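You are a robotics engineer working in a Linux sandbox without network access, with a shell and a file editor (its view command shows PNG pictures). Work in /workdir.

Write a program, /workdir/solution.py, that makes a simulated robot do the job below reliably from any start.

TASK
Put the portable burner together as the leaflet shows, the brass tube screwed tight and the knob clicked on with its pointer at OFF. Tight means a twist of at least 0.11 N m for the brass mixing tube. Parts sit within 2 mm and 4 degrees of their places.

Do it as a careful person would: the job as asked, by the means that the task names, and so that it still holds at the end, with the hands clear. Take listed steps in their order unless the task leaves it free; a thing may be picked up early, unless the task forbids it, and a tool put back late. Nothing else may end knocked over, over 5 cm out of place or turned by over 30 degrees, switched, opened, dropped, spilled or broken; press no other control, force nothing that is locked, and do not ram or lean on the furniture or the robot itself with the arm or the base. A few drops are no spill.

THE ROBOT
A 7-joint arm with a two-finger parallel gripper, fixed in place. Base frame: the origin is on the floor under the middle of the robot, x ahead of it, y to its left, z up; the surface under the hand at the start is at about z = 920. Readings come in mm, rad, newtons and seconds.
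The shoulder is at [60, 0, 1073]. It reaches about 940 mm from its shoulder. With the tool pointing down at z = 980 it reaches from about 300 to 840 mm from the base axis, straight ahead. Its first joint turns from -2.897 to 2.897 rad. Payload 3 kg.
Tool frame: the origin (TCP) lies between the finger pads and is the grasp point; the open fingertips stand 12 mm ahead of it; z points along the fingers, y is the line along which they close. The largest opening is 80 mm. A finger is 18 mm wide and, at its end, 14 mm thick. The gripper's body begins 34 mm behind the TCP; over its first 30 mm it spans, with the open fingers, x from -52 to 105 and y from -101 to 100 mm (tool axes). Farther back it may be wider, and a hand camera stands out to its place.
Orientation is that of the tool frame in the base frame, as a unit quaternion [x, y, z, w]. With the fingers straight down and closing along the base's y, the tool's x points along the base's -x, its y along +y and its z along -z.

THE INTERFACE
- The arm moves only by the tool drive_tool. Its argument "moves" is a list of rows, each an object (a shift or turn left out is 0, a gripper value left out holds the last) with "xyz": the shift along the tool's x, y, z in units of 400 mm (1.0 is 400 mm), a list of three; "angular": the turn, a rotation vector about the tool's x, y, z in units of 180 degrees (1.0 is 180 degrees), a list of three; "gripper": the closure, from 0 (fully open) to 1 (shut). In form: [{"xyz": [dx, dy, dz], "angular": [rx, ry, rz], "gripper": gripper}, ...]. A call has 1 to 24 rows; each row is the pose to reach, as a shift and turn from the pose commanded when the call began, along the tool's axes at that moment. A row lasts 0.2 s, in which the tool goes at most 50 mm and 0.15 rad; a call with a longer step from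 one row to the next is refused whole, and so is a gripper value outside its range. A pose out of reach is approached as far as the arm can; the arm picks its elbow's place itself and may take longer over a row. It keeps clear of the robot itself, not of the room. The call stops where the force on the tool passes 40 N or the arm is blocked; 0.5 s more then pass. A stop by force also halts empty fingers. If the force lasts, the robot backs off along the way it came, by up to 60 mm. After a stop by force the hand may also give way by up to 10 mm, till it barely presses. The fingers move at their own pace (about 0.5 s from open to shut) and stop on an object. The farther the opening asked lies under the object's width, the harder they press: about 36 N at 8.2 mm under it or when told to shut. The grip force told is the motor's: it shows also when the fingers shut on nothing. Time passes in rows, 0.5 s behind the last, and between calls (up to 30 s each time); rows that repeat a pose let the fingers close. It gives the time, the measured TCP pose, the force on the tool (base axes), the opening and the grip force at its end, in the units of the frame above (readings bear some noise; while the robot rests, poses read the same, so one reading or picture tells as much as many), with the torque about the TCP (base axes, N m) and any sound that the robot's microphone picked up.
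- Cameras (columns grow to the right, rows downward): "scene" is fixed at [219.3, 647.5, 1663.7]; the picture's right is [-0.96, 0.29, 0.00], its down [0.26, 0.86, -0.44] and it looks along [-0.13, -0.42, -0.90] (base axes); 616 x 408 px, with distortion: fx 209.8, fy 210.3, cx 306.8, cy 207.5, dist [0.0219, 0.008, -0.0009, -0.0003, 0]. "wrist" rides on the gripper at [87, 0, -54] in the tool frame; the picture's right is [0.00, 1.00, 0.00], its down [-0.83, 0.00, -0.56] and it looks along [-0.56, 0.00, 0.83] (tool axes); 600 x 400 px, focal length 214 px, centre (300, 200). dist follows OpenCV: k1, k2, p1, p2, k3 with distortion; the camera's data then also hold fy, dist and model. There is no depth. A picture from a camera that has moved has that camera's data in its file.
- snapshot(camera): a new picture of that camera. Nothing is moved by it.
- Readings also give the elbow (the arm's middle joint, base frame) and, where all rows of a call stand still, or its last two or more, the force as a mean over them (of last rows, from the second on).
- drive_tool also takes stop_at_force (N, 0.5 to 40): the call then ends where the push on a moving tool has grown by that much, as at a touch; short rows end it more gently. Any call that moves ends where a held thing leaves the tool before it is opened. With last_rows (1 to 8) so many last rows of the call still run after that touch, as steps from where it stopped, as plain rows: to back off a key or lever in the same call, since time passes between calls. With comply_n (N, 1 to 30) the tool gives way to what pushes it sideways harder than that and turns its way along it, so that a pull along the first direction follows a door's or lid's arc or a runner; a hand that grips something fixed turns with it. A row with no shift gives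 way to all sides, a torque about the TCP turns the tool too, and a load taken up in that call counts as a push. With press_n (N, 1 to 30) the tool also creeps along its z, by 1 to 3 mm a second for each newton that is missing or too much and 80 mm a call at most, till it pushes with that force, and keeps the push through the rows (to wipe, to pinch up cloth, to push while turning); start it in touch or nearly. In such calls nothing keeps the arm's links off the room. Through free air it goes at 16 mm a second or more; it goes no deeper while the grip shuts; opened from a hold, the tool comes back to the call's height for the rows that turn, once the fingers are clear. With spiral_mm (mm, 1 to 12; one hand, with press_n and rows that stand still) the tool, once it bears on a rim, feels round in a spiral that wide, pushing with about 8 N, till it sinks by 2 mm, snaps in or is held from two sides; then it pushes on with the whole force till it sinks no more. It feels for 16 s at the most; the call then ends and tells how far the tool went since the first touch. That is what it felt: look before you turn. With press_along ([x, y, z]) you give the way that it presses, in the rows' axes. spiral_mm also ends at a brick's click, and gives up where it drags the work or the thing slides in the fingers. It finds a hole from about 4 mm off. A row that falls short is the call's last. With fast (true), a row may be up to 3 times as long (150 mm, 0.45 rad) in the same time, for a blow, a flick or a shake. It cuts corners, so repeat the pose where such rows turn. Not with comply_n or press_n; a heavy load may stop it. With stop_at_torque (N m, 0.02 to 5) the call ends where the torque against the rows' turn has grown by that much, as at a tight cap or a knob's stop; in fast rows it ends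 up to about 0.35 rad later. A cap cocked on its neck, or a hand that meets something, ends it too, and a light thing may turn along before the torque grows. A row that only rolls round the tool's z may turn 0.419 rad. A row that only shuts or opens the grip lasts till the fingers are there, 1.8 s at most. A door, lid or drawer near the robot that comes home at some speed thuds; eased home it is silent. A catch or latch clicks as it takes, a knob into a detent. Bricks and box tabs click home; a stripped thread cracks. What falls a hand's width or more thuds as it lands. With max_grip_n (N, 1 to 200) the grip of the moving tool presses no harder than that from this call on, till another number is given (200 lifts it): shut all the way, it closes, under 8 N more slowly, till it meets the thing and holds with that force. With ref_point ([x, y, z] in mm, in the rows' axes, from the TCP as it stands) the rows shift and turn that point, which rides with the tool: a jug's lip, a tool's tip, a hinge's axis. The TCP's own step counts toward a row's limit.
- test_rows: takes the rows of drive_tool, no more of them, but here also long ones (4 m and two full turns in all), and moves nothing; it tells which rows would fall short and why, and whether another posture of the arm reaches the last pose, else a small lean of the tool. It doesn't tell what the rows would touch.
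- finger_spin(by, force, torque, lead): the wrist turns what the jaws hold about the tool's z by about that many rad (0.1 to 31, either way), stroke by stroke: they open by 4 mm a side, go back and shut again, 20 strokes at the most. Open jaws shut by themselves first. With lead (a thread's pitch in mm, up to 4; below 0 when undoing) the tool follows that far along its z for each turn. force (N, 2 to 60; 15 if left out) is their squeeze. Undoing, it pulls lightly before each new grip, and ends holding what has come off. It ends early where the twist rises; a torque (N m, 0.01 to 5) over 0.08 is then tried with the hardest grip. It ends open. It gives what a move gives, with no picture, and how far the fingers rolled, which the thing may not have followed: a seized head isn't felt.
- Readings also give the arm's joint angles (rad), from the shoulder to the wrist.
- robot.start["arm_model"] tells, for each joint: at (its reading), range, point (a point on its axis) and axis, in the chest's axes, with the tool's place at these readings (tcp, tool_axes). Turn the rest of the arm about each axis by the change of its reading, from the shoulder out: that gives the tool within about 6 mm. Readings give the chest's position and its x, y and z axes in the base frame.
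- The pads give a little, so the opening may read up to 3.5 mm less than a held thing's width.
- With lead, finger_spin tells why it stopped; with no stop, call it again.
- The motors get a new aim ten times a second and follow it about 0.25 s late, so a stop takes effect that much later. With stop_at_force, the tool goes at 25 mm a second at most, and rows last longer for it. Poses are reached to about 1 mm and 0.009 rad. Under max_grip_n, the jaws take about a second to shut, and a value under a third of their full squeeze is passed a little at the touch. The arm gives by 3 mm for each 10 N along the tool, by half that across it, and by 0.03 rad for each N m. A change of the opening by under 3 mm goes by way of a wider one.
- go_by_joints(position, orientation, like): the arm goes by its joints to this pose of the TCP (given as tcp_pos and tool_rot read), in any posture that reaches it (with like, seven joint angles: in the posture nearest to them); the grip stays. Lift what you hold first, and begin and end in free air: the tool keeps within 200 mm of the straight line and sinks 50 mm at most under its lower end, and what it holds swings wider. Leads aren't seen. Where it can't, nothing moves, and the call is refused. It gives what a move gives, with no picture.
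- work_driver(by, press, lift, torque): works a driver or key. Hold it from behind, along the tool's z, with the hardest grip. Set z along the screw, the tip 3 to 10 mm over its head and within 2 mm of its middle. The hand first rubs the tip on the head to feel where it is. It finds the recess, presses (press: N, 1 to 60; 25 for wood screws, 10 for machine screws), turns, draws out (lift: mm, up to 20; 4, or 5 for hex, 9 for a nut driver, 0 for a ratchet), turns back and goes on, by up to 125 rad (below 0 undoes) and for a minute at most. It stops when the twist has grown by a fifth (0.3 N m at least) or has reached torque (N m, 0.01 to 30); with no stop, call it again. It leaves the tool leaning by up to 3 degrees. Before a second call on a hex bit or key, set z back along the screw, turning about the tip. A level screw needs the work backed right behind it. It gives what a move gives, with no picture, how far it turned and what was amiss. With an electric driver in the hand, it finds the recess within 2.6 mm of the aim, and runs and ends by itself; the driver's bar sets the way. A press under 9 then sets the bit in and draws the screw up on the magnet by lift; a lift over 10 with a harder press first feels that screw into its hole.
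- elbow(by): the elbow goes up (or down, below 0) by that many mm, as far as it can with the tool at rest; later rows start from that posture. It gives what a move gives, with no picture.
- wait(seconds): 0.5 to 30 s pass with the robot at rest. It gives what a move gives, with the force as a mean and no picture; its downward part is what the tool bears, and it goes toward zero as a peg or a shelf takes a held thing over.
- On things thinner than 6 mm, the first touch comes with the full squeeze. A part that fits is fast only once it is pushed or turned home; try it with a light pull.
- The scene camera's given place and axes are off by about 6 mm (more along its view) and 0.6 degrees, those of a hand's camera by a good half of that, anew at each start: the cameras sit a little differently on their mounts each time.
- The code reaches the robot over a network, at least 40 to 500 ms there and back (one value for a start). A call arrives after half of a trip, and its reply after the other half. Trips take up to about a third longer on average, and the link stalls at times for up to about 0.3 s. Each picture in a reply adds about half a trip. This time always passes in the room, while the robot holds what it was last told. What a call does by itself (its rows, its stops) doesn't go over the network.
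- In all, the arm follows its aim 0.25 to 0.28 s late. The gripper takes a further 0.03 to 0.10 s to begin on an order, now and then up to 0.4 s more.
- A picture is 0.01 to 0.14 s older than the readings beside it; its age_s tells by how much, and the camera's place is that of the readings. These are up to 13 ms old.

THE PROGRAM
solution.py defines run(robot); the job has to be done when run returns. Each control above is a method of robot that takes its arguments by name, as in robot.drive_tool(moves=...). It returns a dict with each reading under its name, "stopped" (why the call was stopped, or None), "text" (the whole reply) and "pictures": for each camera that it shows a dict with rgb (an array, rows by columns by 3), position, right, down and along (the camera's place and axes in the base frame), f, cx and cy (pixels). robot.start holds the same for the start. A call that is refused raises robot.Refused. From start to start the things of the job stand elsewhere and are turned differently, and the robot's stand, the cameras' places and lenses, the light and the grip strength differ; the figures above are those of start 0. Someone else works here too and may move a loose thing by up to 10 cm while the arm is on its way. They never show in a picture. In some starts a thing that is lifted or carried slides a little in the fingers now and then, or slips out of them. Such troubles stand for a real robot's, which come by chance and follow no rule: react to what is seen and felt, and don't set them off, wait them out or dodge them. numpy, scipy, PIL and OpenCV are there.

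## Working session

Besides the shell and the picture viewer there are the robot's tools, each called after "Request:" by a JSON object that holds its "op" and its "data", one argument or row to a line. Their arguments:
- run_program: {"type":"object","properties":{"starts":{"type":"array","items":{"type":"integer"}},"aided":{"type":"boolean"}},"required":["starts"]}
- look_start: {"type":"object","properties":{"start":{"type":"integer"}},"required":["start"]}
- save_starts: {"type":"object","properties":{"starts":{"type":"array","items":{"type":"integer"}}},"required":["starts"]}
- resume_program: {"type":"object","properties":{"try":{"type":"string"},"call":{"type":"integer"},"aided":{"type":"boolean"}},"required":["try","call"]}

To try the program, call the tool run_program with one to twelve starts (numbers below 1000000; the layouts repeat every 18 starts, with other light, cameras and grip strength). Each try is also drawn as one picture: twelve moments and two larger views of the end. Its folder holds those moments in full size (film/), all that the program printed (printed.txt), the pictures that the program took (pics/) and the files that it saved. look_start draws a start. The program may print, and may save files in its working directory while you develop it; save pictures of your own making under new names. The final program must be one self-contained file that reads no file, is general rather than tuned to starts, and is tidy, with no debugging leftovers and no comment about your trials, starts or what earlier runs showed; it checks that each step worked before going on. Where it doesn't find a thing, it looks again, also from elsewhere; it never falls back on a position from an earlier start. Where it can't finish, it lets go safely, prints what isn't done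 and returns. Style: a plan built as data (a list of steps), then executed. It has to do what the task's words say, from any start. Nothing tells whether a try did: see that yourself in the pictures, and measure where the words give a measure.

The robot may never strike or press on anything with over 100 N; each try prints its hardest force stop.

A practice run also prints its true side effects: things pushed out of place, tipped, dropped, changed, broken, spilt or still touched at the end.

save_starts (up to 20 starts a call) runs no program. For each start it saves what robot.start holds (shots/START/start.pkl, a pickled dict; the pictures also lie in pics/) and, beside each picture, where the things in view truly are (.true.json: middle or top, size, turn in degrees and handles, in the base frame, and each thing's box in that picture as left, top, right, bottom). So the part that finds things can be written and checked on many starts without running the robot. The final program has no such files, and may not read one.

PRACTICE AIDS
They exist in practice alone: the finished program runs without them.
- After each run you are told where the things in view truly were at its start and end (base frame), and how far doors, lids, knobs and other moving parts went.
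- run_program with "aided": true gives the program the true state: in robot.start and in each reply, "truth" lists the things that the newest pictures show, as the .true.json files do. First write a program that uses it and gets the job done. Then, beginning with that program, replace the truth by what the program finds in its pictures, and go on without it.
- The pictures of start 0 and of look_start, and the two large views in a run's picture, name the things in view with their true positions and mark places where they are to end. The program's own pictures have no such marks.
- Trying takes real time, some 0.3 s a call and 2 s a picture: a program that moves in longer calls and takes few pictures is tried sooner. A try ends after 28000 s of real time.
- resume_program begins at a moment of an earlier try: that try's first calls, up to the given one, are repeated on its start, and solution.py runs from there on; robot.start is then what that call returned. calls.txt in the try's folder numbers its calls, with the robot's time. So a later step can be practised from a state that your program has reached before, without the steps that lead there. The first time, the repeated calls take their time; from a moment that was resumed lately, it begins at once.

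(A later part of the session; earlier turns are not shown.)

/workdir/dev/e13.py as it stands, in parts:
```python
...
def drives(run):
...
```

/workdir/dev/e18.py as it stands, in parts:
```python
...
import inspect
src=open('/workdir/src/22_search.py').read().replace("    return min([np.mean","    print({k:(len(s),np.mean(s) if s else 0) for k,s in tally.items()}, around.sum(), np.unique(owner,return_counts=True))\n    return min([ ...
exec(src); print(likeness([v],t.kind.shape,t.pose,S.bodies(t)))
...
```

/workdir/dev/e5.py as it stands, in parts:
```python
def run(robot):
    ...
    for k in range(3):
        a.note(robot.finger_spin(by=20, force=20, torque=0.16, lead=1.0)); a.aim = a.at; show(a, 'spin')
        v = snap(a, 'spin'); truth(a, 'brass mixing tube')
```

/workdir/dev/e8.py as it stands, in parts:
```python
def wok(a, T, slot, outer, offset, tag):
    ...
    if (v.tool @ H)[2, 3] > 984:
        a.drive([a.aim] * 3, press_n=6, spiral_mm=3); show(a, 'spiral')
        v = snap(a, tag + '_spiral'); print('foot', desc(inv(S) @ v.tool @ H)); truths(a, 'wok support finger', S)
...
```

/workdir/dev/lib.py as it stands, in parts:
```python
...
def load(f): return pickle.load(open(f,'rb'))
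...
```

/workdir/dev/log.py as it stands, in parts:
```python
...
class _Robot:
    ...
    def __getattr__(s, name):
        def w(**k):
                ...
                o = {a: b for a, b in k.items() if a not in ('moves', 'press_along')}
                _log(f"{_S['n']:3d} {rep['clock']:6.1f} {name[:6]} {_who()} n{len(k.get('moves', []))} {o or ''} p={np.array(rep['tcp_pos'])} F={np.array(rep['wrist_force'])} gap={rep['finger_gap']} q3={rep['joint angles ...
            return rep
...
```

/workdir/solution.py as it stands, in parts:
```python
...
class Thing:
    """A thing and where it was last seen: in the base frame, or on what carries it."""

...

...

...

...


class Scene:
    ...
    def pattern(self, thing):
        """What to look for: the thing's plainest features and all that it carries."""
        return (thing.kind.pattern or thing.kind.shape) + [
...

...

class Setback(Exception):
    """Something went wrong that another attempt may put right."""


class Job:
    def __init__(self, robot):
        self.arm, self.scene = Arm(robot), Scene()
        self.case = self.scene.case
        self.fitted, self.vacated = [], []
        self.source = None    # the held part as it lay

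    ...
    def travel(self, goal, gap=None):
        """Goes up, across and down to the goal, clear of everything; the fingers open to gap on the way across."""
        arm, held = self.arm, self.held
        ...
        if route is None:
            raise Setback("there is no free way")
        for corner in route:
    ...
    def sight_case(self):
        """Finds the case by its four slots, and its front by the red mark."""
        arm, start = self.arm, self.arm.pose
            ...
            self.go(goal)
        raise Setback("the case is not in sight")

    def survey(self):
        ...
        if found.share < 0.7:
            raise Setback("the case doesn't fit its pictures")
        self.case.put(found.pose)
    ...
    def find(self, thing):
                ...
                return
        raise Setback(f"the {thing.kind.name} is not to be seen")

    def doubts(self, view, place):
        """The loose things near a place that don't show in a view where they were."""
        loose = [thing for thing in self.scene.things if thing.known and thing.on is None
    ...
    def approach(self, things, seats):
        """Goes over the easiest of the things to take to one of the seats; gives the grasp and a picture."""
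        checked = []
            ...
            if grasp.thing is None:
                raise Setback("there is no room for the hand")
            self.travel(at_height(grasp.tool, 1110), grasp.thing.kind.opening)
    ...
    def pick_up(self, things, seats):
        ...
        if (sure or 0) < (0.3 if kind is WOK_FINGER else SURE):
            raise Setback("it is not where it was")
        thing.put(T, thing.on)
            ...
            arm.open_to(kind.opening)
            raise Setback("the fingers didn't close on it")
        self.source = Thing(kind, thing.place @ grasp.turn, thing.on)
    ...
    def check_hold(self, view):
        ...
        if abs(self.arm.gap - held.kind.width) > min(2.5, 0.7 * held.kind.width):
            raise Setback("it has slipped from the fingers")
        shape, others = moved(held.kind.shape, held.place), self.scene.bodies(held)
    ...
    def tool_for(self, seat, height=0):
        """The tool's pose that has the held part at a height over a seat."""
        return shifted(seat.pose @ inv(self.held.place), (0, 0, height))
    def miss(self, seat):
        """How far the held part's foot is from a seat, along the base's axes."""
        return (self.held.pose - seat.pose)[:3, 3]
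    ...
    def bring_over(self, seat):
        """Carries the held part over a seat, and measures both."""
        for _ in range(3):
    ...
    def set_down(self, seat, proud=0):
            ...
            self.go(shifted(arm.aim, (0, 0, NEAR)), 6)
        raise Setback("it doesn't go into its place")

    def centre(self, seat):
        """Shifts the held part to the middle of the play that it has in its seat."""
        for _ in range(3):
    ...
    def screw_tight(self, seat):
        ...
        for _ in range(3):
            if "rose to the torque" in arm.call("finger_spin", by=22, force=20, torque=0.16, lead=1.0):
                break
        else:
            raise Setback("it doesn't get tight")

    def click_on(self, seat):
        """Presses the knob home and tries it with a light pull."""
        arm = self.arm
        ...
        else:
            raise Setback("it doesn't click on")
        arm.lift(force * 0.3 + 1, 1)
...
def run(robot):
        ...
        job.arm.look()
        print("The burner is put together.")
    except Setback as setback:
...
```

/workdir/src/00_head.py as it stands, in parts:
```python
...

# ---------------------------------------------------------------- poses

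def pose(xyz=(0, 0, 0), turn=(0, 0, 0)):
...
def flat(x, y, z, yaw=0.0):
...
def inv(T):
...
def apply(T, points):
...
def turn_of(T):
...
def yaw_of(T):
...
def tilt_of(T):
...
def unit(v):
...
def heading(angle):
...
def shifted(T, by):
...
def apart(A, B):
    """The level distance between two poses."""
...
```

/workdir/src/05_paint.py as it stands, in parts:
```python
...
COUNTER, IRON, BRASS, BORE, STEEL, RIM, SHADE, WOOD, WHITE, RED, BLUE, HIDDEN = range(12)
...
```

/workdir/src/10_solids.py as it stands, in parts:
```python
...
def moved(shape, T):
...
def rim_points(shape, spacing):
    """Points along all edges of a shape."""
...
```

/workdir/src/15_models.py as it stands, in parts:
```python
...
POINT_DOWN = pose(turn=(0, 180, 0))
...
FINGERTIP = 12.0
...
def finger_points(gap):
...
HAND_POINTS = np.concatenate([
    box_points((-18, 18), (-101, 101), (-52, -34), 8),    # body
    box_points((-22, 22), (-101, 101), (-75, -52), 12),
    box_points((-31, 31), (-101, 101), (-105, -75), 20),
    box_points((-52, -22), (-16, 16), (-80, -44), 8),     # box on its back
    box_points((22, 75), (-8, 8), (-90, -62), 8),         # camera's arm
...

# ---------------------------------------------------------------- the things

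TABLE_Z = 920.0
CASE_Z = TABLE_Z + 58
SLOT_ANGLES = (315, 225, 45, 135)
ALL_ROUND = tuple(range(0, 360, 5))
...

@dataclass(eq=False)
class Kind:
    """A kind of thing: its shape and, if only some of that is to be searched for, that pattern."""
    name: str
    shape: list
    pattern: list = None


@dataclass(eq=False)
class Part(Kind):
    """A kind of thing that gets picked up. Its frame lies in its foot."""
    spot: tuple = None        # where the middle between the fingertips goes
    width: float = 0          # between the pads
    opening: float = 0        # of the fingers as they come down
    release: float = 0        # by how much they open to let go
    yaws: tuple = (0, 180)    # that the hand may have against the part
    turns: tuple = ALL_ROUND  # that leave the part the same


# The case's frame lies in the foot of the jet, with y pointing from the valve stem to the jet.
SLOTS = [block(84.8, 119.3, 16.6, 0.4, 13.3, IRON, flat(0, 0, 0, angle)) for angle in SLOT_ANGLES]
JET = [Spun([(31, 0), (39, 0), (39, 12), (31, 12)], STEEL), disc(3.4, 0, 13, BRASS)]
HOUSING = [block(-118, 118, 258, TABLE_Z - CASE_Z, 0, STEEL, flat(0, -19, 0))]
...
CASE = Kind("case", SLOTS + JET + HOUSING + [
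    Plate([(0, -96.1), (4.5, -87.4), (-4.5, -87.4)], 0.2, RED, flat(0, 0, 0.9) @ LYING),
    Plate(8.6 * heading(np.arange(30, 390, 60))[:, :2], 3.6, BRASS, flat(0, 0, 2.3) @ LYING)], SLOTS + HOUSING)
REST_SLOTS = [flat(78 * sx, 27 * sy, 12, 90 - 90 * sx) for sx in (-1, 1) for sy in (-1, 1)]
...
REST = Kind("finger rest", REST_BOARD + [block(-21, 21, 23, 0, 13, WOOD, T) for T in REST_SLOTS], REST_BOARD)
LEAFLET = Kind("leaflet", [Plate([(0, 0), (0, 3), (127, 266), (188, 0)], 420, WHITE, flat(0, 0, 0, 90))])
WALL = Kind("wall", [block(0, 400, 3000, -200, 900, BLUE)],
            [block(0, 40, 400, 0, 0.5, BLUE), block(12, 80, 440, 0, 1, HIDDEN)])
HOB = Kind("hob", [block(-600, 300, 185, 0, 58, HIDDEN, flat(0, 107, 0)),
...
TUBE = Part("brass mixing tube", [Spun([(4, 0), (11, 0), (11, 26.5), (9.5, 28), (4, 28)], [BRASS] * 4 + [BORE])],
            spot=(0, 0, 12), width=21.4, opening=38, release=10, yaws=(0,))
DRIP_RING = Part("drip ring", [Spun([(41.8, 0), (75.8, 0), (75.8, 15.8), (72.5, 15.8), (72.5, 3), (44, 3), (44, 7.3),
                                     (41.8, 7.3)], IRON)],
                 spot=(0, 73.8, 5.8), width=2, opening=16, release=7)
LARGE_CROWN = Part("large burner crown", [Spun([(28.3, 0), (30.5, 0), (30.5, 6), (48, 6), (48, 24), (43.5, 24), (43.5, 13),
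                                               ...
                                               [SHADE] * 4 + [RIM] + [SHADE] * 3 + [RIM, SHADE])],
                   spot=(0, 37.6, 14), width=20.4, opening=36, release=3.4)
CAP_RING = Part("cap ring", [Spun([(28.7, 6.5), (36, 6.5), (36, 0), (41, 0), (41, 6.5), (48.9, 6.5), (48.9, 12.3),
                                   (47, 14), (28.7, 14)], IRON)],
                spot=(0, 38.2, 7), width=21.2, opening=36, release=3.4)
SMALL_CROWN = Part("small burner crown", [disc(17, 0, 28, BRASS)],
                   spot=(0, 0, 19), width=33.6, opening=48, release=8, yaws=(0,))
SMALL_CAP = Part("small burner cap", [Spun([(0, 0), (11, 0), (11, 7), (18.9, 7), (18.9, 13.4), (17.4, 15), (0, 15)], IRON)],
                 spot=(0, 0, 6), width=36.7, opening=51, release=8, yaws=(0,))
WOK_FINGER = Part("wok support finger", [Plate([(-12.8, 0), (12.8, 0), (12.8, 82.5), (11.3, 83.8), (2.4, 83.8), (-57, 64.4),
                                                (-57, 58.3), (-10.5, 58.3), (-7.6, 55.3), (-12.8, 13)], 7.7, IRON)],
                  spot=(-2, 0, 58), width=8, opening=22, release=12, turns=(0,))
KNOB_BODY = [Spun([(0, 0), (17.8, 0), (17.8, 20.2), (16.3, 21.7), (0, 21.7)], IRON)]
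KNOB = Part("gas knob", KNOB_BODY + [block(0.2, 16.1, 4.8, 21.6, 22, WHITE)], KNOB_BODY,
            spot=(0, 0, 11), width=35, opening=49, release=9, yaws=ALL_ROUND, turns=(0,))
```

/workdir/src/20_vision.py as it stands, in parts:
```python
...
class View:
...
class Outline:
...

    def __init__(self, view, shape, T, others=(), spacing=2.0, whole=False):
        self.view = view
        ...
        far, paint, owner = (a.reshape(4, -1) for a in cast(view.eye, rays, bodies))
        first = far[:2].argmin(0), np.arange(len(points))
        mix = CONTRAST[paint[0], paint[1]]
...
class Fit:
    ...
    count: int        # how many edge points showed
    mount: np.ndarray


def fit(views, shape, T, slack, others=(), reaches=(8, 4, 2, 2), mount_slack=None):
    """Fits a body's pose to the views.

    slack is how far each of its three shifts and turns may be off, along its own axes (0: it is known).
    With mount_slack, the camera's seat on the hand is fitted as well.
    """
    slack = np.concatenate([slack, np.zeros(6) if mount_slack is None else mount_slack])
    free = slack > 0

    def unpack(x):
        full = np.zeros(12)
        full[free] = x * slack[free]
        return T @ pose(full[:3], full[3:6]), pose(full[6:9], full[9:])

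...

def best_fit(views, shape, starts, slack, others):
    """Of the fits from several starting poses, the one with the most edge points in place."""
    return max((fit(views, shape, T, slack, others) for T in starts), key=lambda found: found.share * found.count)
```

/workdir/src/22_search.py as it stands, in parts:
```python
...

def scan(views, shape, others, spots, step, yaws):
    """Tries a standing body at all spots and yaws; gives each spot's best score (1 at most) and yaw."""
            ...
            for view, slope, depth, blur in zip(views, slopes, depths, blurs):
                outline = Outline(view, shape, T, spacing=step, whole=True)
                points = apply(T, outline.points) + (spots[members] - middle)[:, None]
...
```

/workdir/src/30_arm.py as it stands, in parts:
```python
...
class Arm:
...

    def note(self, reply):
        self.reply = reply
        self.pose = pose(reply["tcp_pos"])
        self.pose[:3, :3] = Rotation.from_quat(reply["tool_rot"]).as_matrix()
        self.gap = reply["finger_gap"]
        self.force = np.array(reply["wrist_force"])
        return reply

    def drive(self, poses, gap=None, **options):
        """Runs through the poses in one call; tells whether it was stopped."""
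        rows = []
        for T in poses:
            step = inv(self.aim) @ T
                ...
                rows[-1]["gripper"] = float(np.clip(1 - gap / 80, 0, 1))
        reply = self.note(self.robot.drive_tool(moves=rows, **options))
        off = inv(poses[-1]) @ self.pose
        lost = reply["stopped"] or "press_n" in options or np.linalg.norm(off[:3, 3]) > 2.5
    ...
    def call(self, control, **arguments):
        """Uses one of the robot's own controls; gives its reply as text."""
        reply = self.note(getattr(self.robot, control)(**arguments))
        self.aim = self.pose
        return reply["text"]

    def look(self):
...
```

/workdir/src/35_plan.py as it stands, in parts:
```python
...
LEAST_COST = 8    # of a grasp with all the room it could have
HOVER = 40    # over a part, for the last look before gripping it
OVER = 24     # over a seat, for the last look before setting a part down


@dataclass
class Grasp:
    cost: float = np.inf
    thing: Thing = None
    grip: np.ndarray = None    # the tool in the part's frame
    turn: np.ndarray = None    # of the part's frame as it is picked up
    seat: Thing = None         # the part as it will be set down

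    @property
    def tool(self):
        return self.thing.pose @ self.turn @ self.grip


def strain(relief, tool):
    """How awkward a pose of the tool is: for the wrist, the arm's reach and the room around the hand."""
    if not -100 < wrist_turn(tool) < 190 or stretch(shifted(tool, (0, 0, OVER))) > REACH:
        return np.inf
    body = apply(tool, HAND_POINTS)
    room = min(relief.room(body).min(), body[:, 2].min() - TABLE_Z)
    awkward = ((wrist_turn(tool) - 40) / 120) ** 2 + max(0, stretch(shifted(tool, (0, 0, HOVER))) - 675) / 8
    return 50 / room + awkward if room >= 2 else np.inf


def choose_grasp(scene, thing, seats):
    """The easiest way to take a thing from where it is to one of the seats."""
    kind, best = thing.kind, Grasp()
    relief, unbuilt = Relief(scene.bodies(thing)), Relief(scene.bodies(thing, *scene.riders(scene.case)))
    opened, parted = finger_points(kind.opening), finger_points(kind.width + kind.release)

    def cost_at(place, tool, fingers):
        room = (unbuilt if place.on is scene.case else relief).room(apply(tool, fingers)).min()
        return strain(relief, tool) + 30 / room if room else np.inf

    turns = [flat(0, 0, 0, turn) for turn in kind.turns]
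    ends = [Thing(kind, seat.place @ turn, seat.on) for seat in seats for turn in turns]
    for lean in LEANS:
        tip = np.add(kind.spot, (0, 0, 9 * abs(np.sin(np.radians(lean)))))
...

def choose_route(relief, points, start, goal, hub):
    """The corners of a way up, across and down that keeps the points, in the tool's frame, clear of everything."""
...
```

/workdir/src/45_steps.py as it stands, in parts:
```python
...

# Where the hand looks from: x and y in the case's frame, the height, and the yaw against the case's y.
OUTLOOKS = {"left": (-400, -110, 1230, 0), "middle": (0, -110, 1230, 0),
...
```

```bash
cd /workdir && cp -r src src_018 && python3 - <<'E'
def sub(f,a,b,n=1):
    s=open(f).read(); assert s.count(a)>=1,(f,a); open(f,'w').write(s.replace(a,b) if n==0 else s.replace(a,b,n))
# head
sub('src/00_head.py','''# ---------------------------------------------------------------- poses
''','''class Setback(Exception):
    """Something went wrong that another attempt may put right."""


class Stuck(Exception):
    """The job can't be finished."""


# ---------------------------------------------------------------- poses
''')
# models
f='src/15_models.py'
sub(f,'''# ---------------------------------------------------------------- the things
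''','''def leaning(lean):
    """The tool's pose with the fingertips at the origin and the hand leaning towards x."""
    return pose(turn=(0, lean, 0)) @ POINT_DOWN @ pose((0, 0, -FINGERTIP))


def from_above(spot, yaws=(0, 180)):
    """Poses of the tool with the fingertips reaching down to a spot."""
    return [flat(*spot, yaw) @ pose((0, 0, 9 * abs(heading(lean)[1]))) @ leaning(lean)
            for lean in sorted(range(-30, 31, 5), key=abs) for yaw in yaws]


def from_a_face(spot):
    """Poses of the tool across a plate that lies flat, with the fingertips just short of its lower face."""
    return [flat(*spot, face) @ pose((9 * abs(heading(lean)[0]) - 1.6, 0, -6.4 * heading(2 * lean)[1]))
            @ leaning(lean) @ flat(0, 0, 0, roll)
            for lean in (90, 70, 110, 50, 45, 40) for face in (90, 270) for roll in (0, 180)]


@dataclass
class Hold:
    """A way to hold a part."""
    grips: list            # the poses that the tool may have in the part's frame
    width: float           # between the pads
    opening: float         # of the fingers as they come down
    release: float         # by how much they open to let go
    shows: bool = False    # whether the camera sees enough of the held part to measure it

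    def suits(self, gap):
        return abs(gap - self.width) < min(2.5, 0.7 * self.width)


# ---------------------------------------------------------------- the things
''')
s=open(f).read(); a=s.index('    spot: tuple = None'); b=s.index("\n\n# The case's frame")
s=s[:a]+'''    holds: list = None
    turns: tuple = ALL_ROUND    # about its z, that leave the part the same
    rolls: tuple = (0,)         # about its x, at which it can lie on a level surface

    def stance(self, turn):
        """The part's pose when it is turned so, and rests with its middle over the origin."""
        points = apply(turn, rim_points(self.shape, 5))
        return pose(-np.append((points.min(0) + points.max(0))[:2] / 2, points[:, 2].min())) @ turn
'''+s[b:]
open(f,'w').write(s)
sub(f,'3000, -200, 900','3000, 0, 900')
sub(f,'spot=(0, 0, 12), width=21.4, opening=38, release=10, yaws=(0,))','holds=[Hold(from_above((0, 0, 12), (0,)), 21.4, 38, 10)])')
sub(f,'spot=(0, 73.8, 5.8), width=2, opening=16, release=7)','holds=[Hold(from_above((0, 73.8, 5.8)), 2, 16, 7, shows=True)])')
sub(f,'spot=(0, 37.6, 14), width=20.4, opening=36, release=3.4)','holds=[Hold(from_above((0, 37.6, 14)), 20.4, 36, 3.4, shows=True)])')
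sub(f,'spot=(0, 38.2, 7), width=21.2, opening=36, release=3.4)','holds=[Hold(from_above((0, 38.2, 7)), 21.2, 36, 3.4, shows=True)])')
sub(f,'spot=(0, 0, 19), width=33.6, opening=48, release=8, yaws=(0,))','holds=[Hold(from_above((0, 0, 19), (0,)), 33.6, 48, 8)])')
sub(f,'spot=(0, 0, 6), width=36.7, opening=51, release=8, yaws=(0,))','holds=[Hold(from_above((0, 0, 6), (0,)), 36.7, 51, 8)])')
sub(f,'spot=(-2, 0, 58), width=8, opening=22, release=12, turns=(0,))','''holds=[Hold(from_above((-2, 0, 58)), 8, 22, 12),
                         Hold(from_a_face((-22.1, 0, 61)), 69.8, 80, 10, shows=True),
                         Hold(from_a_face((1.3, 0, 35)), 23, 38, 12, shows=True)],
                  turns=(0,), rolls=(0, 90, -90))''')
sub(f,'spot=(0, 0, 11), width=35, opening=49, release=9, yaws=ALL_ROUND, turns=(0,))','holds=[Hold(from_above((0, 0, 11), ALL_ROUND), 35, 49, 9)], turns=(0,))')
# vision
f='src/20_vision.py'
sub(f,'others=(), spacing=2.0, whole=False):','others=(), spacing=2.0, whole=False, ground=COUNTER):')
sub(f,'''        first = far[:2]''','''        paint = np.where(owner < 0, ground, paint)
        first = far[:2]''')
sub(f,'''    mount: np.ndarray


def fit(views, shape, T, slack, others=(), reaches=(8, 4, 2, 2), mount_slack=None):
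    """Fits a body's pose to the views.

    slack is how far each of its three shifts and turns may be off, along its own axes (0: it is known).
    With mount_slack, the camera's seat on the hand is fitted as well.
    """
''','''    mount: np.ndarray

    @property
    def evidence(self):
        """How many more edge points are in place than are not."""
        return self.count * (2 * self.share - 1)


def fit(views, shape, T, slack, others=(), reaches=(8, 4, 2, 2), frame=None, mount_slack=None):
    """Fits a body's pose to the views.

    slack is how far each of its three shifts and turns may be off (0: it is known), along the base's axes
    or those of frame. With mount_slack, the camera's seat on the hand is fitted as well.
    """
    frame = pose(T[:3, 3]) if frame is None else frame
''')
sub(f,'return T @ pose(full[:3], full[3:6]), pose','return frame @ pose(full[:3], full[3:6]) @ inv(frame) @ T, pose')
sub(f,'''def best_fit(views, shape, starts, slack, others):
    """Of the fits from several starting poses, the one with the most edge points in place."""
    return max((fit(views, shape, T, slack, others) for T in starts), key=lambda found: found.share * found.count)
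''','''def best_fit(views, shape, starts, slack, others, **options):
    """The best of the fits from several starting poses."""
    return max((fit(views, shape, T, slack, others, **options) for T in starts), key=lambda found: found.evidence)
''')
f='src/22_search.py'
sub(f,'def scan(views, shape, others, spots, step, yaws):','def scan(views, shape, others, spots, step, yaws, ground=COUNTER):')
sub(f,'spacing=step, whole=True)','spacing=step, whole=True, ground=ground)')
f='src/30_arm.py'
sub(f,'''        reply = self.note(self.robot.drive_tool(moves=rows, **options))
''','''        reply = self.ask("drive_tool", moves=rows, **options)
''')
sub(f,'''    def note(self, reply):
        self.reply = reply
        self.pose = pose(reply["tcp_pos"])
        self.pose[:3, :3] = Rotation.from_quat(reply["tool_rot"]).as_matrix()
        self.gap = reply["finger_gap"]
        self.force = np.array(reply["wrist_force"])
        return reply
''','''    def note(self, reply):
        self.reply, self.gap = reply, reply["finger_gap"]
        self.pose = pose(reply["tcp_pos"])
        self.pose[:3, :3] = Rotation.from_quat(reply["tool_rot"]).as_matrix()
        return reply

    def ask(self, control, **arguments):
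        try:
            return self.note(getattr(self.robot, control)(**arguments))
        except self.robot.Refused as refusal:
            raise Setback(refusal) from None
''')
sub(f,'''        """Uses one of the robot's own controls; gives its reply as text."""
        reply = self.note(getattr(self.robot, control)(**arguments))
        self.aim = self.pose
        return reply["text"]
''','''        """Uses one of the robot's own controls."""
        reply = self.ask(control, **arguments)
        self.aim = self.pose
        return reply
''')
E
cat > src/27_scene.py <<'E'
# ---------------------------------------------------------------- what is known of the scene

SURE = 0.47       # the least score at which a thing counts as found
FEW = 12          # edge points; with no more than these, a fit tells nothing
MISFITS = [np.eye(4), pose((0, 0, 4)), pose(turn=(0, -5, 0))]


class Thing:
    """A thing and where it was last seen: in the base frame, or on what carries it."""

    def __init__(self, kind, place=None, on=None):
        self.kind, self.place, self.on = kind, place, on
        self.leads = []    # if it has gone from there, the places where it may be

    @property
    def known(self):
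        return self.place is not None and not self.leads and (not isinstance(self.on, Thing) or self.on.known)

    @property
    def pose(self):
        return self.place if self.on is None else self.on.pose @ self.place

    def put(self, T, on=None):
        self.place, self.on, self.leads = T if on is None else inv(on.pose) @ T, on, []

    def lose(self, leads=None):
        self.put(self.pose)
        self.leads = leads or [self.pose]


class Scene:
    def __init__(self):
        kinds = [CASE, REST, WALL, HOB, LEAFLET, DRIP_RING, LARGE_CROWN, CAP_RING, SMALL_CROWN, TUBE, KNOB, SMALL_CAP]
        self.things = [Thing(kind) for kind in kinds]
        self.case, self.rest = self.things[:2]
        self.things += [Thing(WOK_FINGER, slot, self.rest) for slot in REST_SLOTS]

    def of(self, kind):
        return [thing for thing in self.things if thing.kind is kind]

    def bodies(self, *but):
        return [(thing.kind.shape, thing.pose) for thing in self.things if thing.known and thing not in but]

    def riders(self, thing):
        return [other for other in self.things if other.on is thing]

    def pattern(self, thing):
        """What to look for: the thing's plainest features and all that it carries."""
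        return (thing.kind.pattern or thing.kind.shape) + [
            solid for rider in self.riders(thing) for solid in moved(rider.kind.shape, rider.place)]

    def judge(self, thing, views, T, slack=3):
        """Fits a thing near the pose T, keeping it on what it rests on."""
        kind, riders = thing.kind, self.riders(thing)
        others = self.bodies(thing, *riders)
        if kind is CASE:
            others += [(rider.kind.shape, T @ rider.place) for rider in riders]
            return fit(views, kind.shape, T, [slack, slack, 0, 0, 0, slack / 2], others)
        if not isinstance(kind, Part):
            return fit(views, self.pattern(thing), T, [slack, slack, 0, 0, 0, slack / 2], others)
        if kind is WOK_FINGER:
            return fit(views, kind.shape, T, [2, 2, 0.3, 1, 1, 2], others)
        found = fit(views, self.pattern(thing), T, [slack, slack, 0, 0, 0, 0], others, (5, 3, 2, 2))
        if kind is KNOB:
            return fit(views, kind.shape, turn_to_pointer(views, found.pose), [1, 1, 0, 0, 0, 5], others, (3, 2, 2))
        return found

    def search(self, thing, views, frame, xs, ys, step=3, yaws=(0,), least=SURE):
        """Looks for a thing that stands on the counter, within a rectangle of the frame; tells whether it was found."""
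        others = self.bodies(thing, *self.riders(thing))
        spots = grid(frame, xs, ys, step, CASE_Z if thing is self.case else TABLE_Z)
        small = isinstance(thing.kind, Part)
        if small:
            spots = spots[Relief(others).room(spots) >= 8]
        if not len(spots):
            return False
        score, yaw = scan(views, self.pattern(thing), others, spots, step, yaw_of(frame) + np.asarray(yaws))
        best = 0
        for match, T in peaks(spots, score, yaw, 5 if small else 1, 15):
            found = self.judge(thing, views, T, step)
            sure = 0.6 * found.share + 0.4 * likeness(views, thing.kind.shape, found.pose, others) if small else found.share
            if found.count > FEW and match > (SURE if small else 0.3) and sure > least and match * sure > best:
                best = match * sure
                thing.put(found.pose)
        return best > 0

    def search_fallen(self, thing, views, place):
        """Looks near a place for a part that may lie askew or on other things; gives the best fit."""
        kind, others = thing.kind, self.bodies(thing)
        spots = grid(flat(*place[:3, 3]), (-132, 132), (-132, 132), 6, TABLE_Z)
        on_case = Relief([(HOUSING, self.case.pose)]).room(spots) == 0
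        floors = [(COUNTER, spots[~on_case]), (STEEL, shifted_up(spots[on_case], CASE_Z - TABLE_Z))]
        starts = []
        for turn in kind.fallen_turns():
            stance = kind.stance(turn)
            for ground, floor in floors:
                if len(floor):
                    levels = np.concatenate([shifted_up(floor, height) for height in (0, 9, 18, 27)])
                    score, yaw = scan(views, moved(kind.shape, stance), others, levels, 6, range(0, 360, 15), ground)
                    starts += [(match, T @ stance) for match, T in peaks(levels, score, yaw, 4, 12)]
        twins = [twin.pose for twin in self.of(kind) if twin.known]
        starts = [T for _, T in sorted(starts, key=lambda start: -start[0]) if all(apart(T, twin) > 12 for twin in twins)]
        return best_fit(views, kind.shape, starts[:12], [8, 8, 8, 12, 12, 12], others, reaches=(8, 6, 4, 3, 2, 2))

    def inspect(self, thing, views):
        """Fits a part that should be in its seat; gives the fit and whether that lies well within the bounds."""
        found = best_fit(views, thing.kind.shape, [thing.pose @ off for off in MISFITS], [2, 2, 0.5, 1.5, 1.5, 3],
                         self.bodies(thing), reaches=(5, 3, 2, 2))
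        off = inv(thing.pose) @ found.pose
        turned = len(thing.kind.turns) == 1 and abs(yaw_of(off)) > 3.5
        return found, np.hypot(*off[:2, 3]) < 1.7 and off[2, 3] < 2 and tilt_of(off) < 3 and not turned


E
python3 - <<'E'
f='/workdir/src/27_scene.py'; s=open(f).read()
s=s.replace("shifted_up(spots[on_case], CASE_Z - TABLE_Z)","spots[on_case] + (0, 0, CASE_Z - TABLE_Z)").replace("shifted_up(floor, height)","floor + (0, 0, height)")
s=s.replace("""        for turn in kind.fallen_turns():
            stance = kind.stance(turn)
""","""        for stance in kind.stances:
""")
open(f,'w').write(s)
f='/workdir/src/15_models.py'; s=open(f).read()
a=s.index('    rolls: tuple'); b=s.index("\n\n# The case's frame")
s=s[:a]+'''    lies: tuple = ((0, 0), (25, 0))    # how it may come to lie: its turns about x, then about y

    @property
    def stances(self):
        """Its pose in each of these ways, resting with its middle over the origin."""
        turns = [pose(turn=(0, pitch, 0)) @ pose(turn=(roll, 0, 0)) for roll, pitch in self.lies]
        rims = [apply(turn, rim_points(self.shape, 5)) for turn in turns]
        return [pose(-np.append((rim.min(0) + rim.max(0))[:2] / 2, rim[:, 2].min())) @ turn for turn, rim in zip(turns, rims)]
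'''+s[b:]
s=s.replace("rolls=(0, 90, -90))","lies=((0, 0), (90, 0), (-90, 0), (55, 0), (-55, 0), (125, 0), (-125, 0)))")
open(f,'w').write(s)
f='/workdir/src/35_plan.py'; s=open(f).read()
a=s.index('LEANS ='); b=s.index('def choose_route')
s=s[:a]+'''HOVER = 40    # over a part, for the last look before gripping it
OVER = 24     # over a seat, for the last look before setting a part down


@dataclass
class Grasp:
    cost: float = np.inf
    thing: Thing = None
    hold: Hold = None
    grip: np.ndarray = None    # the tool in the part's frame
    turn: np.ndarray = None    # of the part's frame as it is picked up
    seat: Thing = None         # the part as it will be set down

    def tool(self, height=0):
        """The tool's pose at the part, or over it on a way along the pads."""
        T = self.thing.pose @ self.turn @ self.grip
        return shifted(T, height * unit((0, 0, 1) - T[2, 1] * T[:3, 1]))


def strain(relief, tool):
    """How awkward a pose of the tool is: for the wrist, the arm's reach and the room around the hand."""
    lean = 180 - tilt_of(tool)
    if lean > 55 or not -100 < wrist_turn(tool) < 190 or stretch(shifted(tool, (0, 0, OVER))) > REACH:
        return np.inf
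    body = apply(tool, HAND_POINTS)
    room = min(relief.room(body).min(), body[:, 2].min() - TABLE_Z)
    awkward = ((wrist_turn(tool) - 40) / 120) ** 2 + max(0, stretch(shifted(tool, (0, 0, HOVER))) - 675) / 8
    return 50 / room + awkward + lean ** 2 / 200 if room >= 2 else np.inf


def choose_grasp(scene, thing, seats):
    """The easiest way to take a thing from where it is to one of the seats."""
    relief, unbuilt = Relief(scene.bodies(thing)), Relief(scene.bodies(thing, *scene.riders(scene.case)))

    def cost_at(place, grip, fingers):
        """In a seat, the fingers needn't keep away from the parts that are fitted around it."""
        tool = place.pose @ grip
        points = apply(tool, fingers)
        rooms = [each.room(points).min() for each in (unbuilt, unbuilt if place.on is scene.case else relief)]
        if not rooms[0] or points[:, 2].min() < TABLE_Z + 1:
            return np.inf
        return strain(relief, tool) + sum(15 / max(room, 0.5) for room in rooms)

    best = Grasp()
    turns = [flat(0, 0, 0, turn) for turn in thing.kind.turns]
    ends = [Thing(thing.kind, seat.place @ turn, seat.on) for seat in seats for turn in turns]
    for hold in thing.kind.holds:
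        opened, parted = finger_points(hold.opening), finger_points(hold.width + hold.release)
        for grip in hold.grips:
            picking = [cost_at(thing, turn @ grip, opened) for turn in turns]
            if min(picking) < best.cost - 4:
                placing = [cost_at(end, grip, parted) for end in ends]
                cost = min(picking) + min(placing, default=np.inf)
                if cost < best.cost:
                    best = Grasp(cost, thing, hold, grip, turns[np.argmin(picking)], ends[np.argmin(placing)])
    return best


'''+s[b:]
open(f,'w').write(s)
f='/workdir/src/45_steps.py'; s=open(f).read()
a=s.index('@dataclass'); b=s.index('# Where the hand looks')
s=s[:a]+'''@dataclass(eq=False)
class Step:
    part: Part
    seat: np.ndarray          # in the case's frame
    finish: str = "let_go"    # the method of Job that takes over once the part is set down
    proud: float = 0          # how far over its seat the part rests till it is made fast
    covered: bool = True      # whether later parts come to lie over it


PLAN = [
    Step(TUBE, flat(0, 0, 4), "screw_tight", proud=4),
    Step(DRIP_RING, flat(0, 0, 0), "centre"),
    Step(LARGE_CROWN, flat(0, 0, 4)),
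    Step(CAP_RING, flat(0, 0, 22), "centre"),
    Step(SMALL_CROWN, flat(0, 0, 20)),
    Step(SMALL_CAP, flat(0, 0, 42), covered=False),
    *(Step(WOK_FINGER, flat(0, 0, 0, angle) @ pose((102, 0, 0)), covered=False) for angle in SLOT_ANGLES),
    Step(KNOB, flat(0, -118, 2, 90), "click_on", proud=12, covered=False),
]

'''+s[b:]
s=s.rstrip('\n')+'''

# The places that are gone through for a thing that isn't near where it should be, in the case's frame.
SWEEP = [(0, -20), (240, -100), (440, -100), (280, 170), (-240, -60), (-460, -60), (-680, -60)]
SIDES = (0, 70, -70)    # the hand's yaws for looking at a place


'''
open(f,'w').write(s)
E
cat > src/50_job.py <<'E'
# ---------------------------------------------------------------- doing the job

ATTEMPTS = 8
NEAR = 17     # over a seat, where a part is still clear of it
SLIDES = [pose((x, 0, z), (0, turn, 0)) for x in (0, -4, 4) for z in (0, 4) for turn in (0, -10, 10)]


class Job:
    def __init__(self, robot):
        self.arm, self.scene = Arm(robot), Scene()
        self.case = self.scene.case
        self.done = {}        # the thing that each finished step has fitted
        self.vacated = []     # the places on the counter that parts were taken from
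        self.hold = self.source = None    # how the held part is held, and where it came from

    # ------------------------------------------------------------ getting about

    @property
    def held(self):
        return next(iter(self.scene.riders(self.arm)), None)

    def outlook(self, x, y, z, yaw):
        return tool_down(apply(self.case.pose, (x, y, z - CASE_Z)), yaw_of(self.case.pose) + 90 + yaw)

    @property
    def hub(self):
        return self.outlook(*OUTLOOKS["middle"])

    def go(self, goal, *pace, **options):
        if self.arm.move(goal, *pace, **options):
            raise Setback(self.arm.reply["stopped"].split(";")[0])

    def travel(self, goal, gap=None):
        """Goes up, across and down to the goal, clear of everything; the fingers open to gap on the way across."""
        arm, held = self.arm, self.held
        points = [HAND_POINTS, finger_points(arm.gap), finger_points(gap or arm.gap)]
        if held:
            points.append(apply(held.place, rim_points(held.kind.shape, 8)))
        route = choose_route(Relief(self.scene.bodies(held)), np.concatenate(points), arm.pose, goal, self.hub)
        if route is None:
            raise Setback("there is no free way")
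        for corner in route:
            self.go(corner, gap=gap if apart(corner, arm.pose) > 3 or corner is route[-1] else None)
        if abs(arm.reply["joint angles"][2]) > 0.7 and goal[2, 3] > 1080:
            arm.call("elbow", by=150)

    # ------------------------------------------------------------ finding things

    def sight_case(self):
        """Finds the case by its four slots, and its front by the red mark."""
        arm, start = self.arm, self.arm.pose
        for turn in (0, 45, -45, 90, 0):
            view = arm.look()
            goal = tool_down(start[:3, 3] + (0, 0, 80), tool_yaw(start) + turn)
            if self.scene.search(self.case, [view], flat(*start[:3, 3]), (-250, 450), (-480, 480), 8, range(0, 90, 6), 0.35):
                T = turn_to_mark([view], self.case.pose)
                if T is not None:
                    return self.case.put(T)
                goal = tool_down((*self.case.pose[:2, 3] - (110, 0), start[2, 3]), turn)
            self.go(goal)
        raise Stuck("the case is not in sight")

    def calibrate(self):
        """Fits the case and the camera's seat on the hand to pictures from all round."""
        views = []
        for outlook in (OUTLOOKS["middle"], *CLOSE_LOOKS):
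            self.go(self.outlook(*outlook))
            views.append(self.arm.look())
        found = fit(views, CASE.shape, self.case.pose, [6, 6, 0, 0, 0, 3], (), (10, 8, 6, 4, 3, 2, 2, 2),
                    mount_slack=[3, 3, 5, 0.5, 0.5, 0.5])
        if found.share < 0.7:
            raise Setback("the case doesn't fit its pictures")
        self.case.put(found.pose)
        self.arm.mount = self.arm.mount @ found.mount

    def survey(self):
        """Finds the case, then the parts and what stands around them."""
        self.sight_case()
        self.calibrate()
        for nearer in (0, 40):
            views = {}
            for kind, names, *where in SEARCHES:
                thing = self.scene.of(kind)[0]
                for name in names:
                    if name not in views and not thing.known:
                        self.go(self.outlook(*np.add(OUTLOOKS[name], (0, 0, -nearer, nearer / 2))))
                        views[name] = self.arm.look()
                if not thing.known:
                    self.scene.search(thing, [views[name] for name in names], self.case.pose, *where)

    def look_at(self, place, side):
        relief, inward = Relief(self.scene.bodies(self.held)), unit((self.hub - place)[:3, 3] * (1, 1, 0))
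        spots = [flat(*place[:2, 3], 1150) @ pose(by * inward) for by in range(40, 700, 40)]
        tools = [tool_down(spot[:3, 3], bearing(spot) + side) for spot in spots]
        self.travel(min(tools, key=lambda T: strain(relief, T) + apart(T, place) / 60))
        return self.arm.look()

    def find(self, thing, places):
        """Looks for a thing around these places, from one side after another; tells whether it was found."""
        small, views = isinstance(thing.kind, Part), [[] for _ in places]
        step, yaws = (3, (0,)) if small else (8, range(-90, 90, 6) if thing.place is None else range(-42, 43, 6))
        for side in SIDES:
            for place, taken in zip(places, views):
                taken.append(self.look_at(place, side))
                frame = flat(*place[:3, 3], 0 if thing.place is None else yaw_of(thing.pose))
                if thing.kind is not WOK_FINGER and self.scene.search(thing, taken, frame, (-150, 150), (-150, 150), step, yaws):
                    return True
        fits = [self.scene.search_fallen(thing, taken, place) for place, taken in zip(places, views) if small]
        found = max(fits, key=lambda found: found.evidence, default=None)
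        if found and found.evidence > 30:
            thing.put(found.pose)
        return thing.known

    def locate(self, thing):
        """Makes sure that a thing's place is known, if need be by going through the whole counter."""
        if thing.on:
            self.locate(thing.on)
        sweep = [self.case.pose @ pose((x, y, 0)) for x, y in SWEEP]
        if not (thing.known or self.find(thing, thing.leads) or self.find(thing, sweep)):
            raise Stuck(f"the {thing.kind.name} is not to be seen")

    def doubts(self, view, place):
        """The loose things near a place that don't show in a view where they were."""
        loose = [thing for thing in self.scene.things if thing.known and thing.on is None
                 and thing.kind not in (WALL, HOB, LEAFLET) and apart(thing.pose, place) < 220]
        judged = [(thing, self.scene.judge(thing, [view], thing.pose)) for thing in loose]
        return [thing for thing, found in judged
                if found.count > 2 * FEW and (found.share < 0.4 or apart(found.pose, thing.pose) > 6)]

    # ------------------------------------------------------------ picking up

    def easiest(self, things, seats):
        for thing in things:
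            self.locate(thing)
        return min((choose_grasp(self.scene, thing, seats) for thing in things), key=lambda grasp: grasp.cost)

    def approach(self, things, seats):
        """Goes over the easiest of the things to take to one of the seats; gives the grasp and a picture."""
        checked = []
        while True:
            grasp = self.easiest(things, seats)
            if grasp.thing is None:
                raise Setback("there is no room for the hand")
            self.travel(at_height(grasp.tool(HOVER), 1110), grasp.hold.opening)
            view = self.arm.look()
            doubtful = [thing for thing in self.doubts(view, grasp.tool()) if thing not in checked]
            if not doubtful:
                return grasp, view
            for thing in doubtful:
                thing.lose()
                self.find(thing, thing.leads)
            checked += doubtful

    def pick_up(self, things, seats):
        """Takes the easiest of the things; gives the seat that it is to go to."""
        arm, scene = self.arm, self.scene
        grasp, above = self.approach(things, seats)
        thing, hold = grasp.thing, grasp.hold
        self.go(grasp.tool(HOVER))
        views = [above, arm.look()]
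        found = scene.judge(thing, views if thing.kind is WOK_FINGER else views[1:], thing.pose)
        if found.share < 0.3 and thing.on is not self.case:
            carried_off = thing.on and scene.judge(thing.on, views[1:], thing.on.pose).share < 0.4
            (thing.on if carried_off else thing).lose()
            raise Setback("it is not where it was")
        if found.share >= 0.3:
            thing.put(found.pose, thing.on)
        self.go(grasp.tool(HOVER - 20), 12)
        if arm.move(grasp.tool(), 6, stop_at_force=6) and (arm.pose - grasp.tool())[2, 3] > 2:
            thing.lose()
            raise Setback("the fingers met something")
        arm.settle(grasp.tool())
        arm.open_to(0)
        if not hold.suits(arm.gap):
            arm.open_to(hold.opening)
            thing.lose()
            raise Setback("the fingers didn't close on it")
        self.hold, self.source = hold, thing.pose
        if thing.pose[2, 3] == TABLE_Z:
            self.vacated.append(thing.pose)
        off = inv(arm.pose) @ grasp.tool()
        thing.place, thing.on = pose(off[:3, 3] * (1, 0, 1), turn_of(off) * (0, 1, 0)) @ inv(grasp.grip), arm
        self.draw_up()
        return grasp.seat

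    def draw_up(self):
        """Lifts the held part off what it rests on; leaves it there if it is caught."""
        where = Thing(self.held.kind, self.held.pose)
        if self.arm.lift(20, 10, stop_at_force=12):
            self.check_hold()
            self.let_go(where)
            raise Setback("it is caught")

    def check_hold(self, view=None):
        """Makes sure that the part is still in the fingers, and follows it if it is seen to have slid."""
        held = self.held
        if not self.hold.suits(self.arm.gap):
            raise Setback("it has slipped from the fingers")
        if not self.hold.shows:
            return
        view, others = view or self.arm.look(), self.scene.bodies(held)
        for slides in (SLIDES[:1], SLIDES):
            starts = [view.tool @ slide @ held.place for slide in slides]
            found = best_fit([view], held.kind.shape, starts, [3, 0.5, 3, 1, 5, 1], others, frame=view.tool)
            if found.share > 0.55 and found.count > 2 * FEW:
                way, sight = (found.pose - held.pose)[:3, 3], unit(found.pose[:3, 3] - view.eye)
                turn = turn_of(found.pose @ inv(held.pose))
                if np.linalg.norm(way - 0.7 * sight * (way @ sight)) > 0.7 or np.linalg.norm(turn) > 2:
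                    held.put(found.pose, self.arm)
                return

    # ------------------------------------------------------------ setting down

    def tool_for(self, seat, height=0):
        """The tool's pose that has the held part at a height over a seat."""
        return shifted(seat.pose @ inv(self.held.place), (0, 0, height))

    def miss(self, seat):
        """How far the held part's foot is from a seat, along the base's axes."""
        return (self.held.pose - seat.pose)[:3, 3]

    def press(self, rows, force, **options):
        down = self.arm.aim[:3, :3].T @ (0, 0, -1)
        self.arm.drive([self.arm.aim] * rows, press_n=force, press_along=down.tolist(), **options)

    def bring_over(self, seat):
        """Carries the held part over a seat, and measures both."""
        for _ in range(3):
            self.travel(self.tool_for(seat, OVER + 10))
            view = self.arm.look()
            self.check_hold(view)
            if seat.on is None:
                return
            found = self.scene.judge(self.case, [view], self.case.pose)
            if found.share > SURE:
                return self.case.put(found.pose)
            self.case.lose()
            self.locate(self.case)
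        raise Setback("the case doesn't show clearly")

    def set_down(self, seat, proud):
        """Lowers the held part into its seat by feel: with a touch, then a push, then feeling around."""
        arm = self.arm
        for _ in range(2):
            self.bring_over(seat)
            if not arm.move(self.tool_for(seat, NEAR), 6, stop_at_force=4):
                arm.settle(self.tool_for(seat, NEAR))
                arm.lift(-NEAR - 5, 2, stop_at_force=4)
                for rows, options in ((0, {}), (8, {}), (3, {"spiral_mm": 3})):
                    if rows:
                        self.press(rows, 7, **options)
                    self.check_hold()
                    if self.miss(seat)[2] < proud + 1.8:
                        return
            self.draw_up()
        raise Setback("it doesn't go into its place")

    def open_seats(self, thing, stances):
        """Ways to set a part down at the most open of the places that have come free."""
        relief, rim = Relief(self.scene.bodies(thing)), rim_points(thing.kind.shape, 8)
        around = np.concatenate([radius * heading(ALL_ROUND) for radius in (40, 80, 120)])
        spots = sorted(self.vacated or [self.source], key=lambda T: -relief.room(apply(T, around)).mean())[:2]
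        poses = [flat(*T[:2, 3], TABLE_Z, yaw) @ stance for T in spots for yaw in range(0, 360, 30) for stance in stances]
        return [Thing(thing.kind, T) for T in poses if relief.room(apply(T, rim)).min() > 0]

    def put_aside(self, seat):
        self.bring_over(seat)
        if not self.arm.move(self.tool_for(seat, NEAR), 6, stop_at_force=4):
            self.arm.lift(-NEAR - 8, 2, stop_at_force=3)
        self.check_hold()
        self.let_go(seat)
        self.withdraw()

    # ------------------------------------------------------------ finishing a step

    def let_go(self, seat):
        held = self.held
        self.arm.open_to(self.arm.gap + self.hold.release)
        held.place, held.on = seat.place, seat.on

    def withdraw(self):
        self.go(shifted(self.arm.aim, (0, 0, OVER + 10)), 10)

    def centre(self, seat):
        """Shifts the held part to the middle of the play that it has in its seat."""
        for _ in range(3):
            off = self.miss(seat) * (1, 1, 0)
            if np.linalg.norm(off) < 0.7:
                break
            self.arm.move(shifted(self.arm.aim, (0, 0, 2.5) - 0.8 * off), 2, stop_at_force=5)
            self.arm.lift(-5, 1.5, stop_at_force=3)
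            self.arm.look()
        self.let_go(seat)

    def screw_tight(self, seat):
        """Stands the hand upright over the tube and spins it down the three turns of its thread."""
        arm, tube = self.arm, self.held
        self.let_go(seat)
        upright = tool_down(apply(seat.pose, (0, 0, 28)), bearing(seat.pose) + 45)
        self.go(upright, 10)
        arm.settle(upright)
        rolled = 0
        for _ in range(3):
            reply = arm.call("finger_spin", by=22, force=20, torque=0.16, lead=1.0)
            rolled += reply["fingers rolled"]
            if "rose to the torque" in reply["text"]:
                break
        else:
            raise Setback("it doesn't get tight")
        if rolled < 14:
            arm.call("finger_spin", by=-rolled - 2, force=20, lead=-1.0)
            arm.open_to(TUBE.holds[0].opening)
            tube.put(shifted(seat.pose, (0, 0, 4)), self.case)
            raise Setback("it jams on its thread")

    def click_on(self, seat):
        """Presses the knob home and tries it with a light pull."""
        arm = self.arm
        for force, options in ((11, {}), (8, {"spiral_mm": 3}), (16, {})):
            self.press(3 if options else 10, force, **options)
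            self.check_hold()
            low = self.miss(seat)[2] < 5
            arm.lift(force * 0.3 + 1, 1)
            if arm.lift(6, 1, stop_at_force=3) and low:
                return self.let_go(seat)
            arm.lift(-12, 2, stop_at_force=4)
        self.draw_up()
        raise Setback("it doesn't click on")

    def check_seats(self, steps, views):
        """Looks at fitted parts from more and more sides; a step whose part is seen to sit wrong is undone."""
        sides, fits = list(SIDES), {}
        while steps and sides:
            if fits or not views:
                views.append(self.look_at(self.case.pose, sides.pop(0)))
            found = self.scene.judge(self.case, views, self.case.pose)
            if found.share > SURE:
                self.case.put(found.pose)
            fits = {step: self.scene.inspect(self.done[step], views) for step in steps}
            steps = [step for step, (found, right) in fits.items()
                     if not (right and found.share > 0.45 and found.count > 3 * FEW)]
        for step in steps:
            found, right = fits[step]
            if found.count > 2 * FEW and found.share < 0.25:
                self.done.pop(step).lose()
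            elif found.count > 2 * FEW and found.share > 0.6 and not right:
                self.done.pop(step).put(found.pose, self.case)
        if any(step not in self.done for step in steps):
            raise Setback("a part doesn't sit right")

    # ------------------------------------------------------------ the steps

    def turn_round(self, thing, seat):
        """Sets a part down in the open, upright if that can be done, while it can't well go to its seat as it lies."""
        for _ in range(2):
            cost = self.easiest([thing], [seat]).cost
            if cost < (17 if thing.kind is KNOB or tilt_of(thing.pose) > 35 else np.inf):
                return
            seats = self.open_seats(thing, thing.kind.stances[:1])
            if self.easiest([thing], seats).thing is None:
                seats = self.open_seats(thing, thing.kind.stances[1:3])
            self.put_aside(self.pick_up([thing], seats))

    def fit_part(self, step):
        things = [thing for thing in self.scene.of(step.part) if thing not in self.done.values()]
        seat = Thing(step.part, step.seat, self.case)
        loose = [thing for thing in things if thing.on is not self.scene.rest][:1]
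        if loose:
            self.turn_round(loose[0], seat)
        seat = self.pick_up(loose or things, [seat])
        thing = self.held
        self.set_down(seat, step.proud)
        getattr(self, step.finish)(seat)
        self.withdraw()
        self.done[step] = thing
        self.check_seats([step], [] if step.part is WOK_FINGER else [self.arm.look()])

    def free_hand(self):
        """Puts down what is held, or notes along which way it was lost."""
        held = self.held
        if held and self.hold.suits(self.arm.gap):
            relief = Relief(self.scene.bodies(held))
            seats = self.open_seats(held, held.kind.stances[:3]) or [Thing(held.kind, self.source)]
            self.put_aside(min(seats, key=lambda seat: strain(relief, self.tool_for(seat))))
        elif held:
            count = int(apart(held.pose, self.source) / 220 + 1.5)
            held.lose([flat(*at) for at in np.linspace(held.pose[:3, 3], self.source[:3, 3], 2 * count + 1)[1::2]])

    def persist(self, action, *arguments):
        """Carries an action out, beginning anew after each setback."""
        for _ in range(ATTEMPTS):
            try:
                self.free_hand()
                return action(*arguments)
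            except Setback as setback:
                print(f"Trying again: {setback}.")
        raise Stuck("too many attempts have failed")

    @property
    def todo(self):
        return [step for step in PLAN if step not in self.done]

    def advance(self):
        """Does the first step that is open; after the last, looks the whole burner over."""
        if self.todo:
            self.fit_part(self.todo[0])
        if not self.todo:
            self.check_seats([step for step in PLAN if not step.covered], [])

    def leave(self):
        """Takes the hand clear, empty."""
        try:
            self.free_hand()
        except (Setback, Stuck):
            if self.held:
                self.arm.lift(TABLE_Z - self.arm.pose[2, 3], 5, stop_at_force=4)
                self.arm.open_to(self.arm.gap + self.hold.release)
        self.arm.move(at_height(self.arm.aim, max(self.arm.aim[2, 3], 1150)), stop_at_force=15)


def run(robot):
    job = Job(robot)
    try:
        job.persist(job.survey)
        while job.todo:
            job.persist(job.advance)
        print("The burner is put together.")
    except Stuck as reason:
        print(f"Stopped: {reason}. Not fitted: " + ", ".join(step.part.name for step in job.todo) + ".")
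    job.leave()
E
python3 - <<'E'
import pickle
f=open('/workdir/runs/018_start36/drives.pkl','rb')
while True:
    n,k,r=pickle.load(f)
    if n=='finger_spin': print({a:b for a,b in r.items() if a!='text'}); break
E
```

```text
{'stopped': None, 'clock': 157.7, 'tcp_pos': [559.9, -47.6, 1007.4], 'tool_rot': [0.769, 0.639, 0.003, -0.002], 'wrist_force': [0.4, 0.3, 0.7], 'mean force': [-0.4, -0.1, 0.24], 'moment': [-0.02, 0.02, 0.0], 'finger_gap': 34.0, 'grip_force': 0.0, 'joint angles': [-0.099, -0.056, 0.002, 2.313, 0.009, 0.885, 1.655], 'elbow': [124.5, -5.0, 1392.7], 'chest position': [-0.2, -0.0, 1073.1], 'chest axes': [[1.0, 0.0, 0.0], [0.0, 1.0, 0.0], [0.0, 0.0, 1.0]], 'fingers rolled': 18.151, 'strokes': 7}
```

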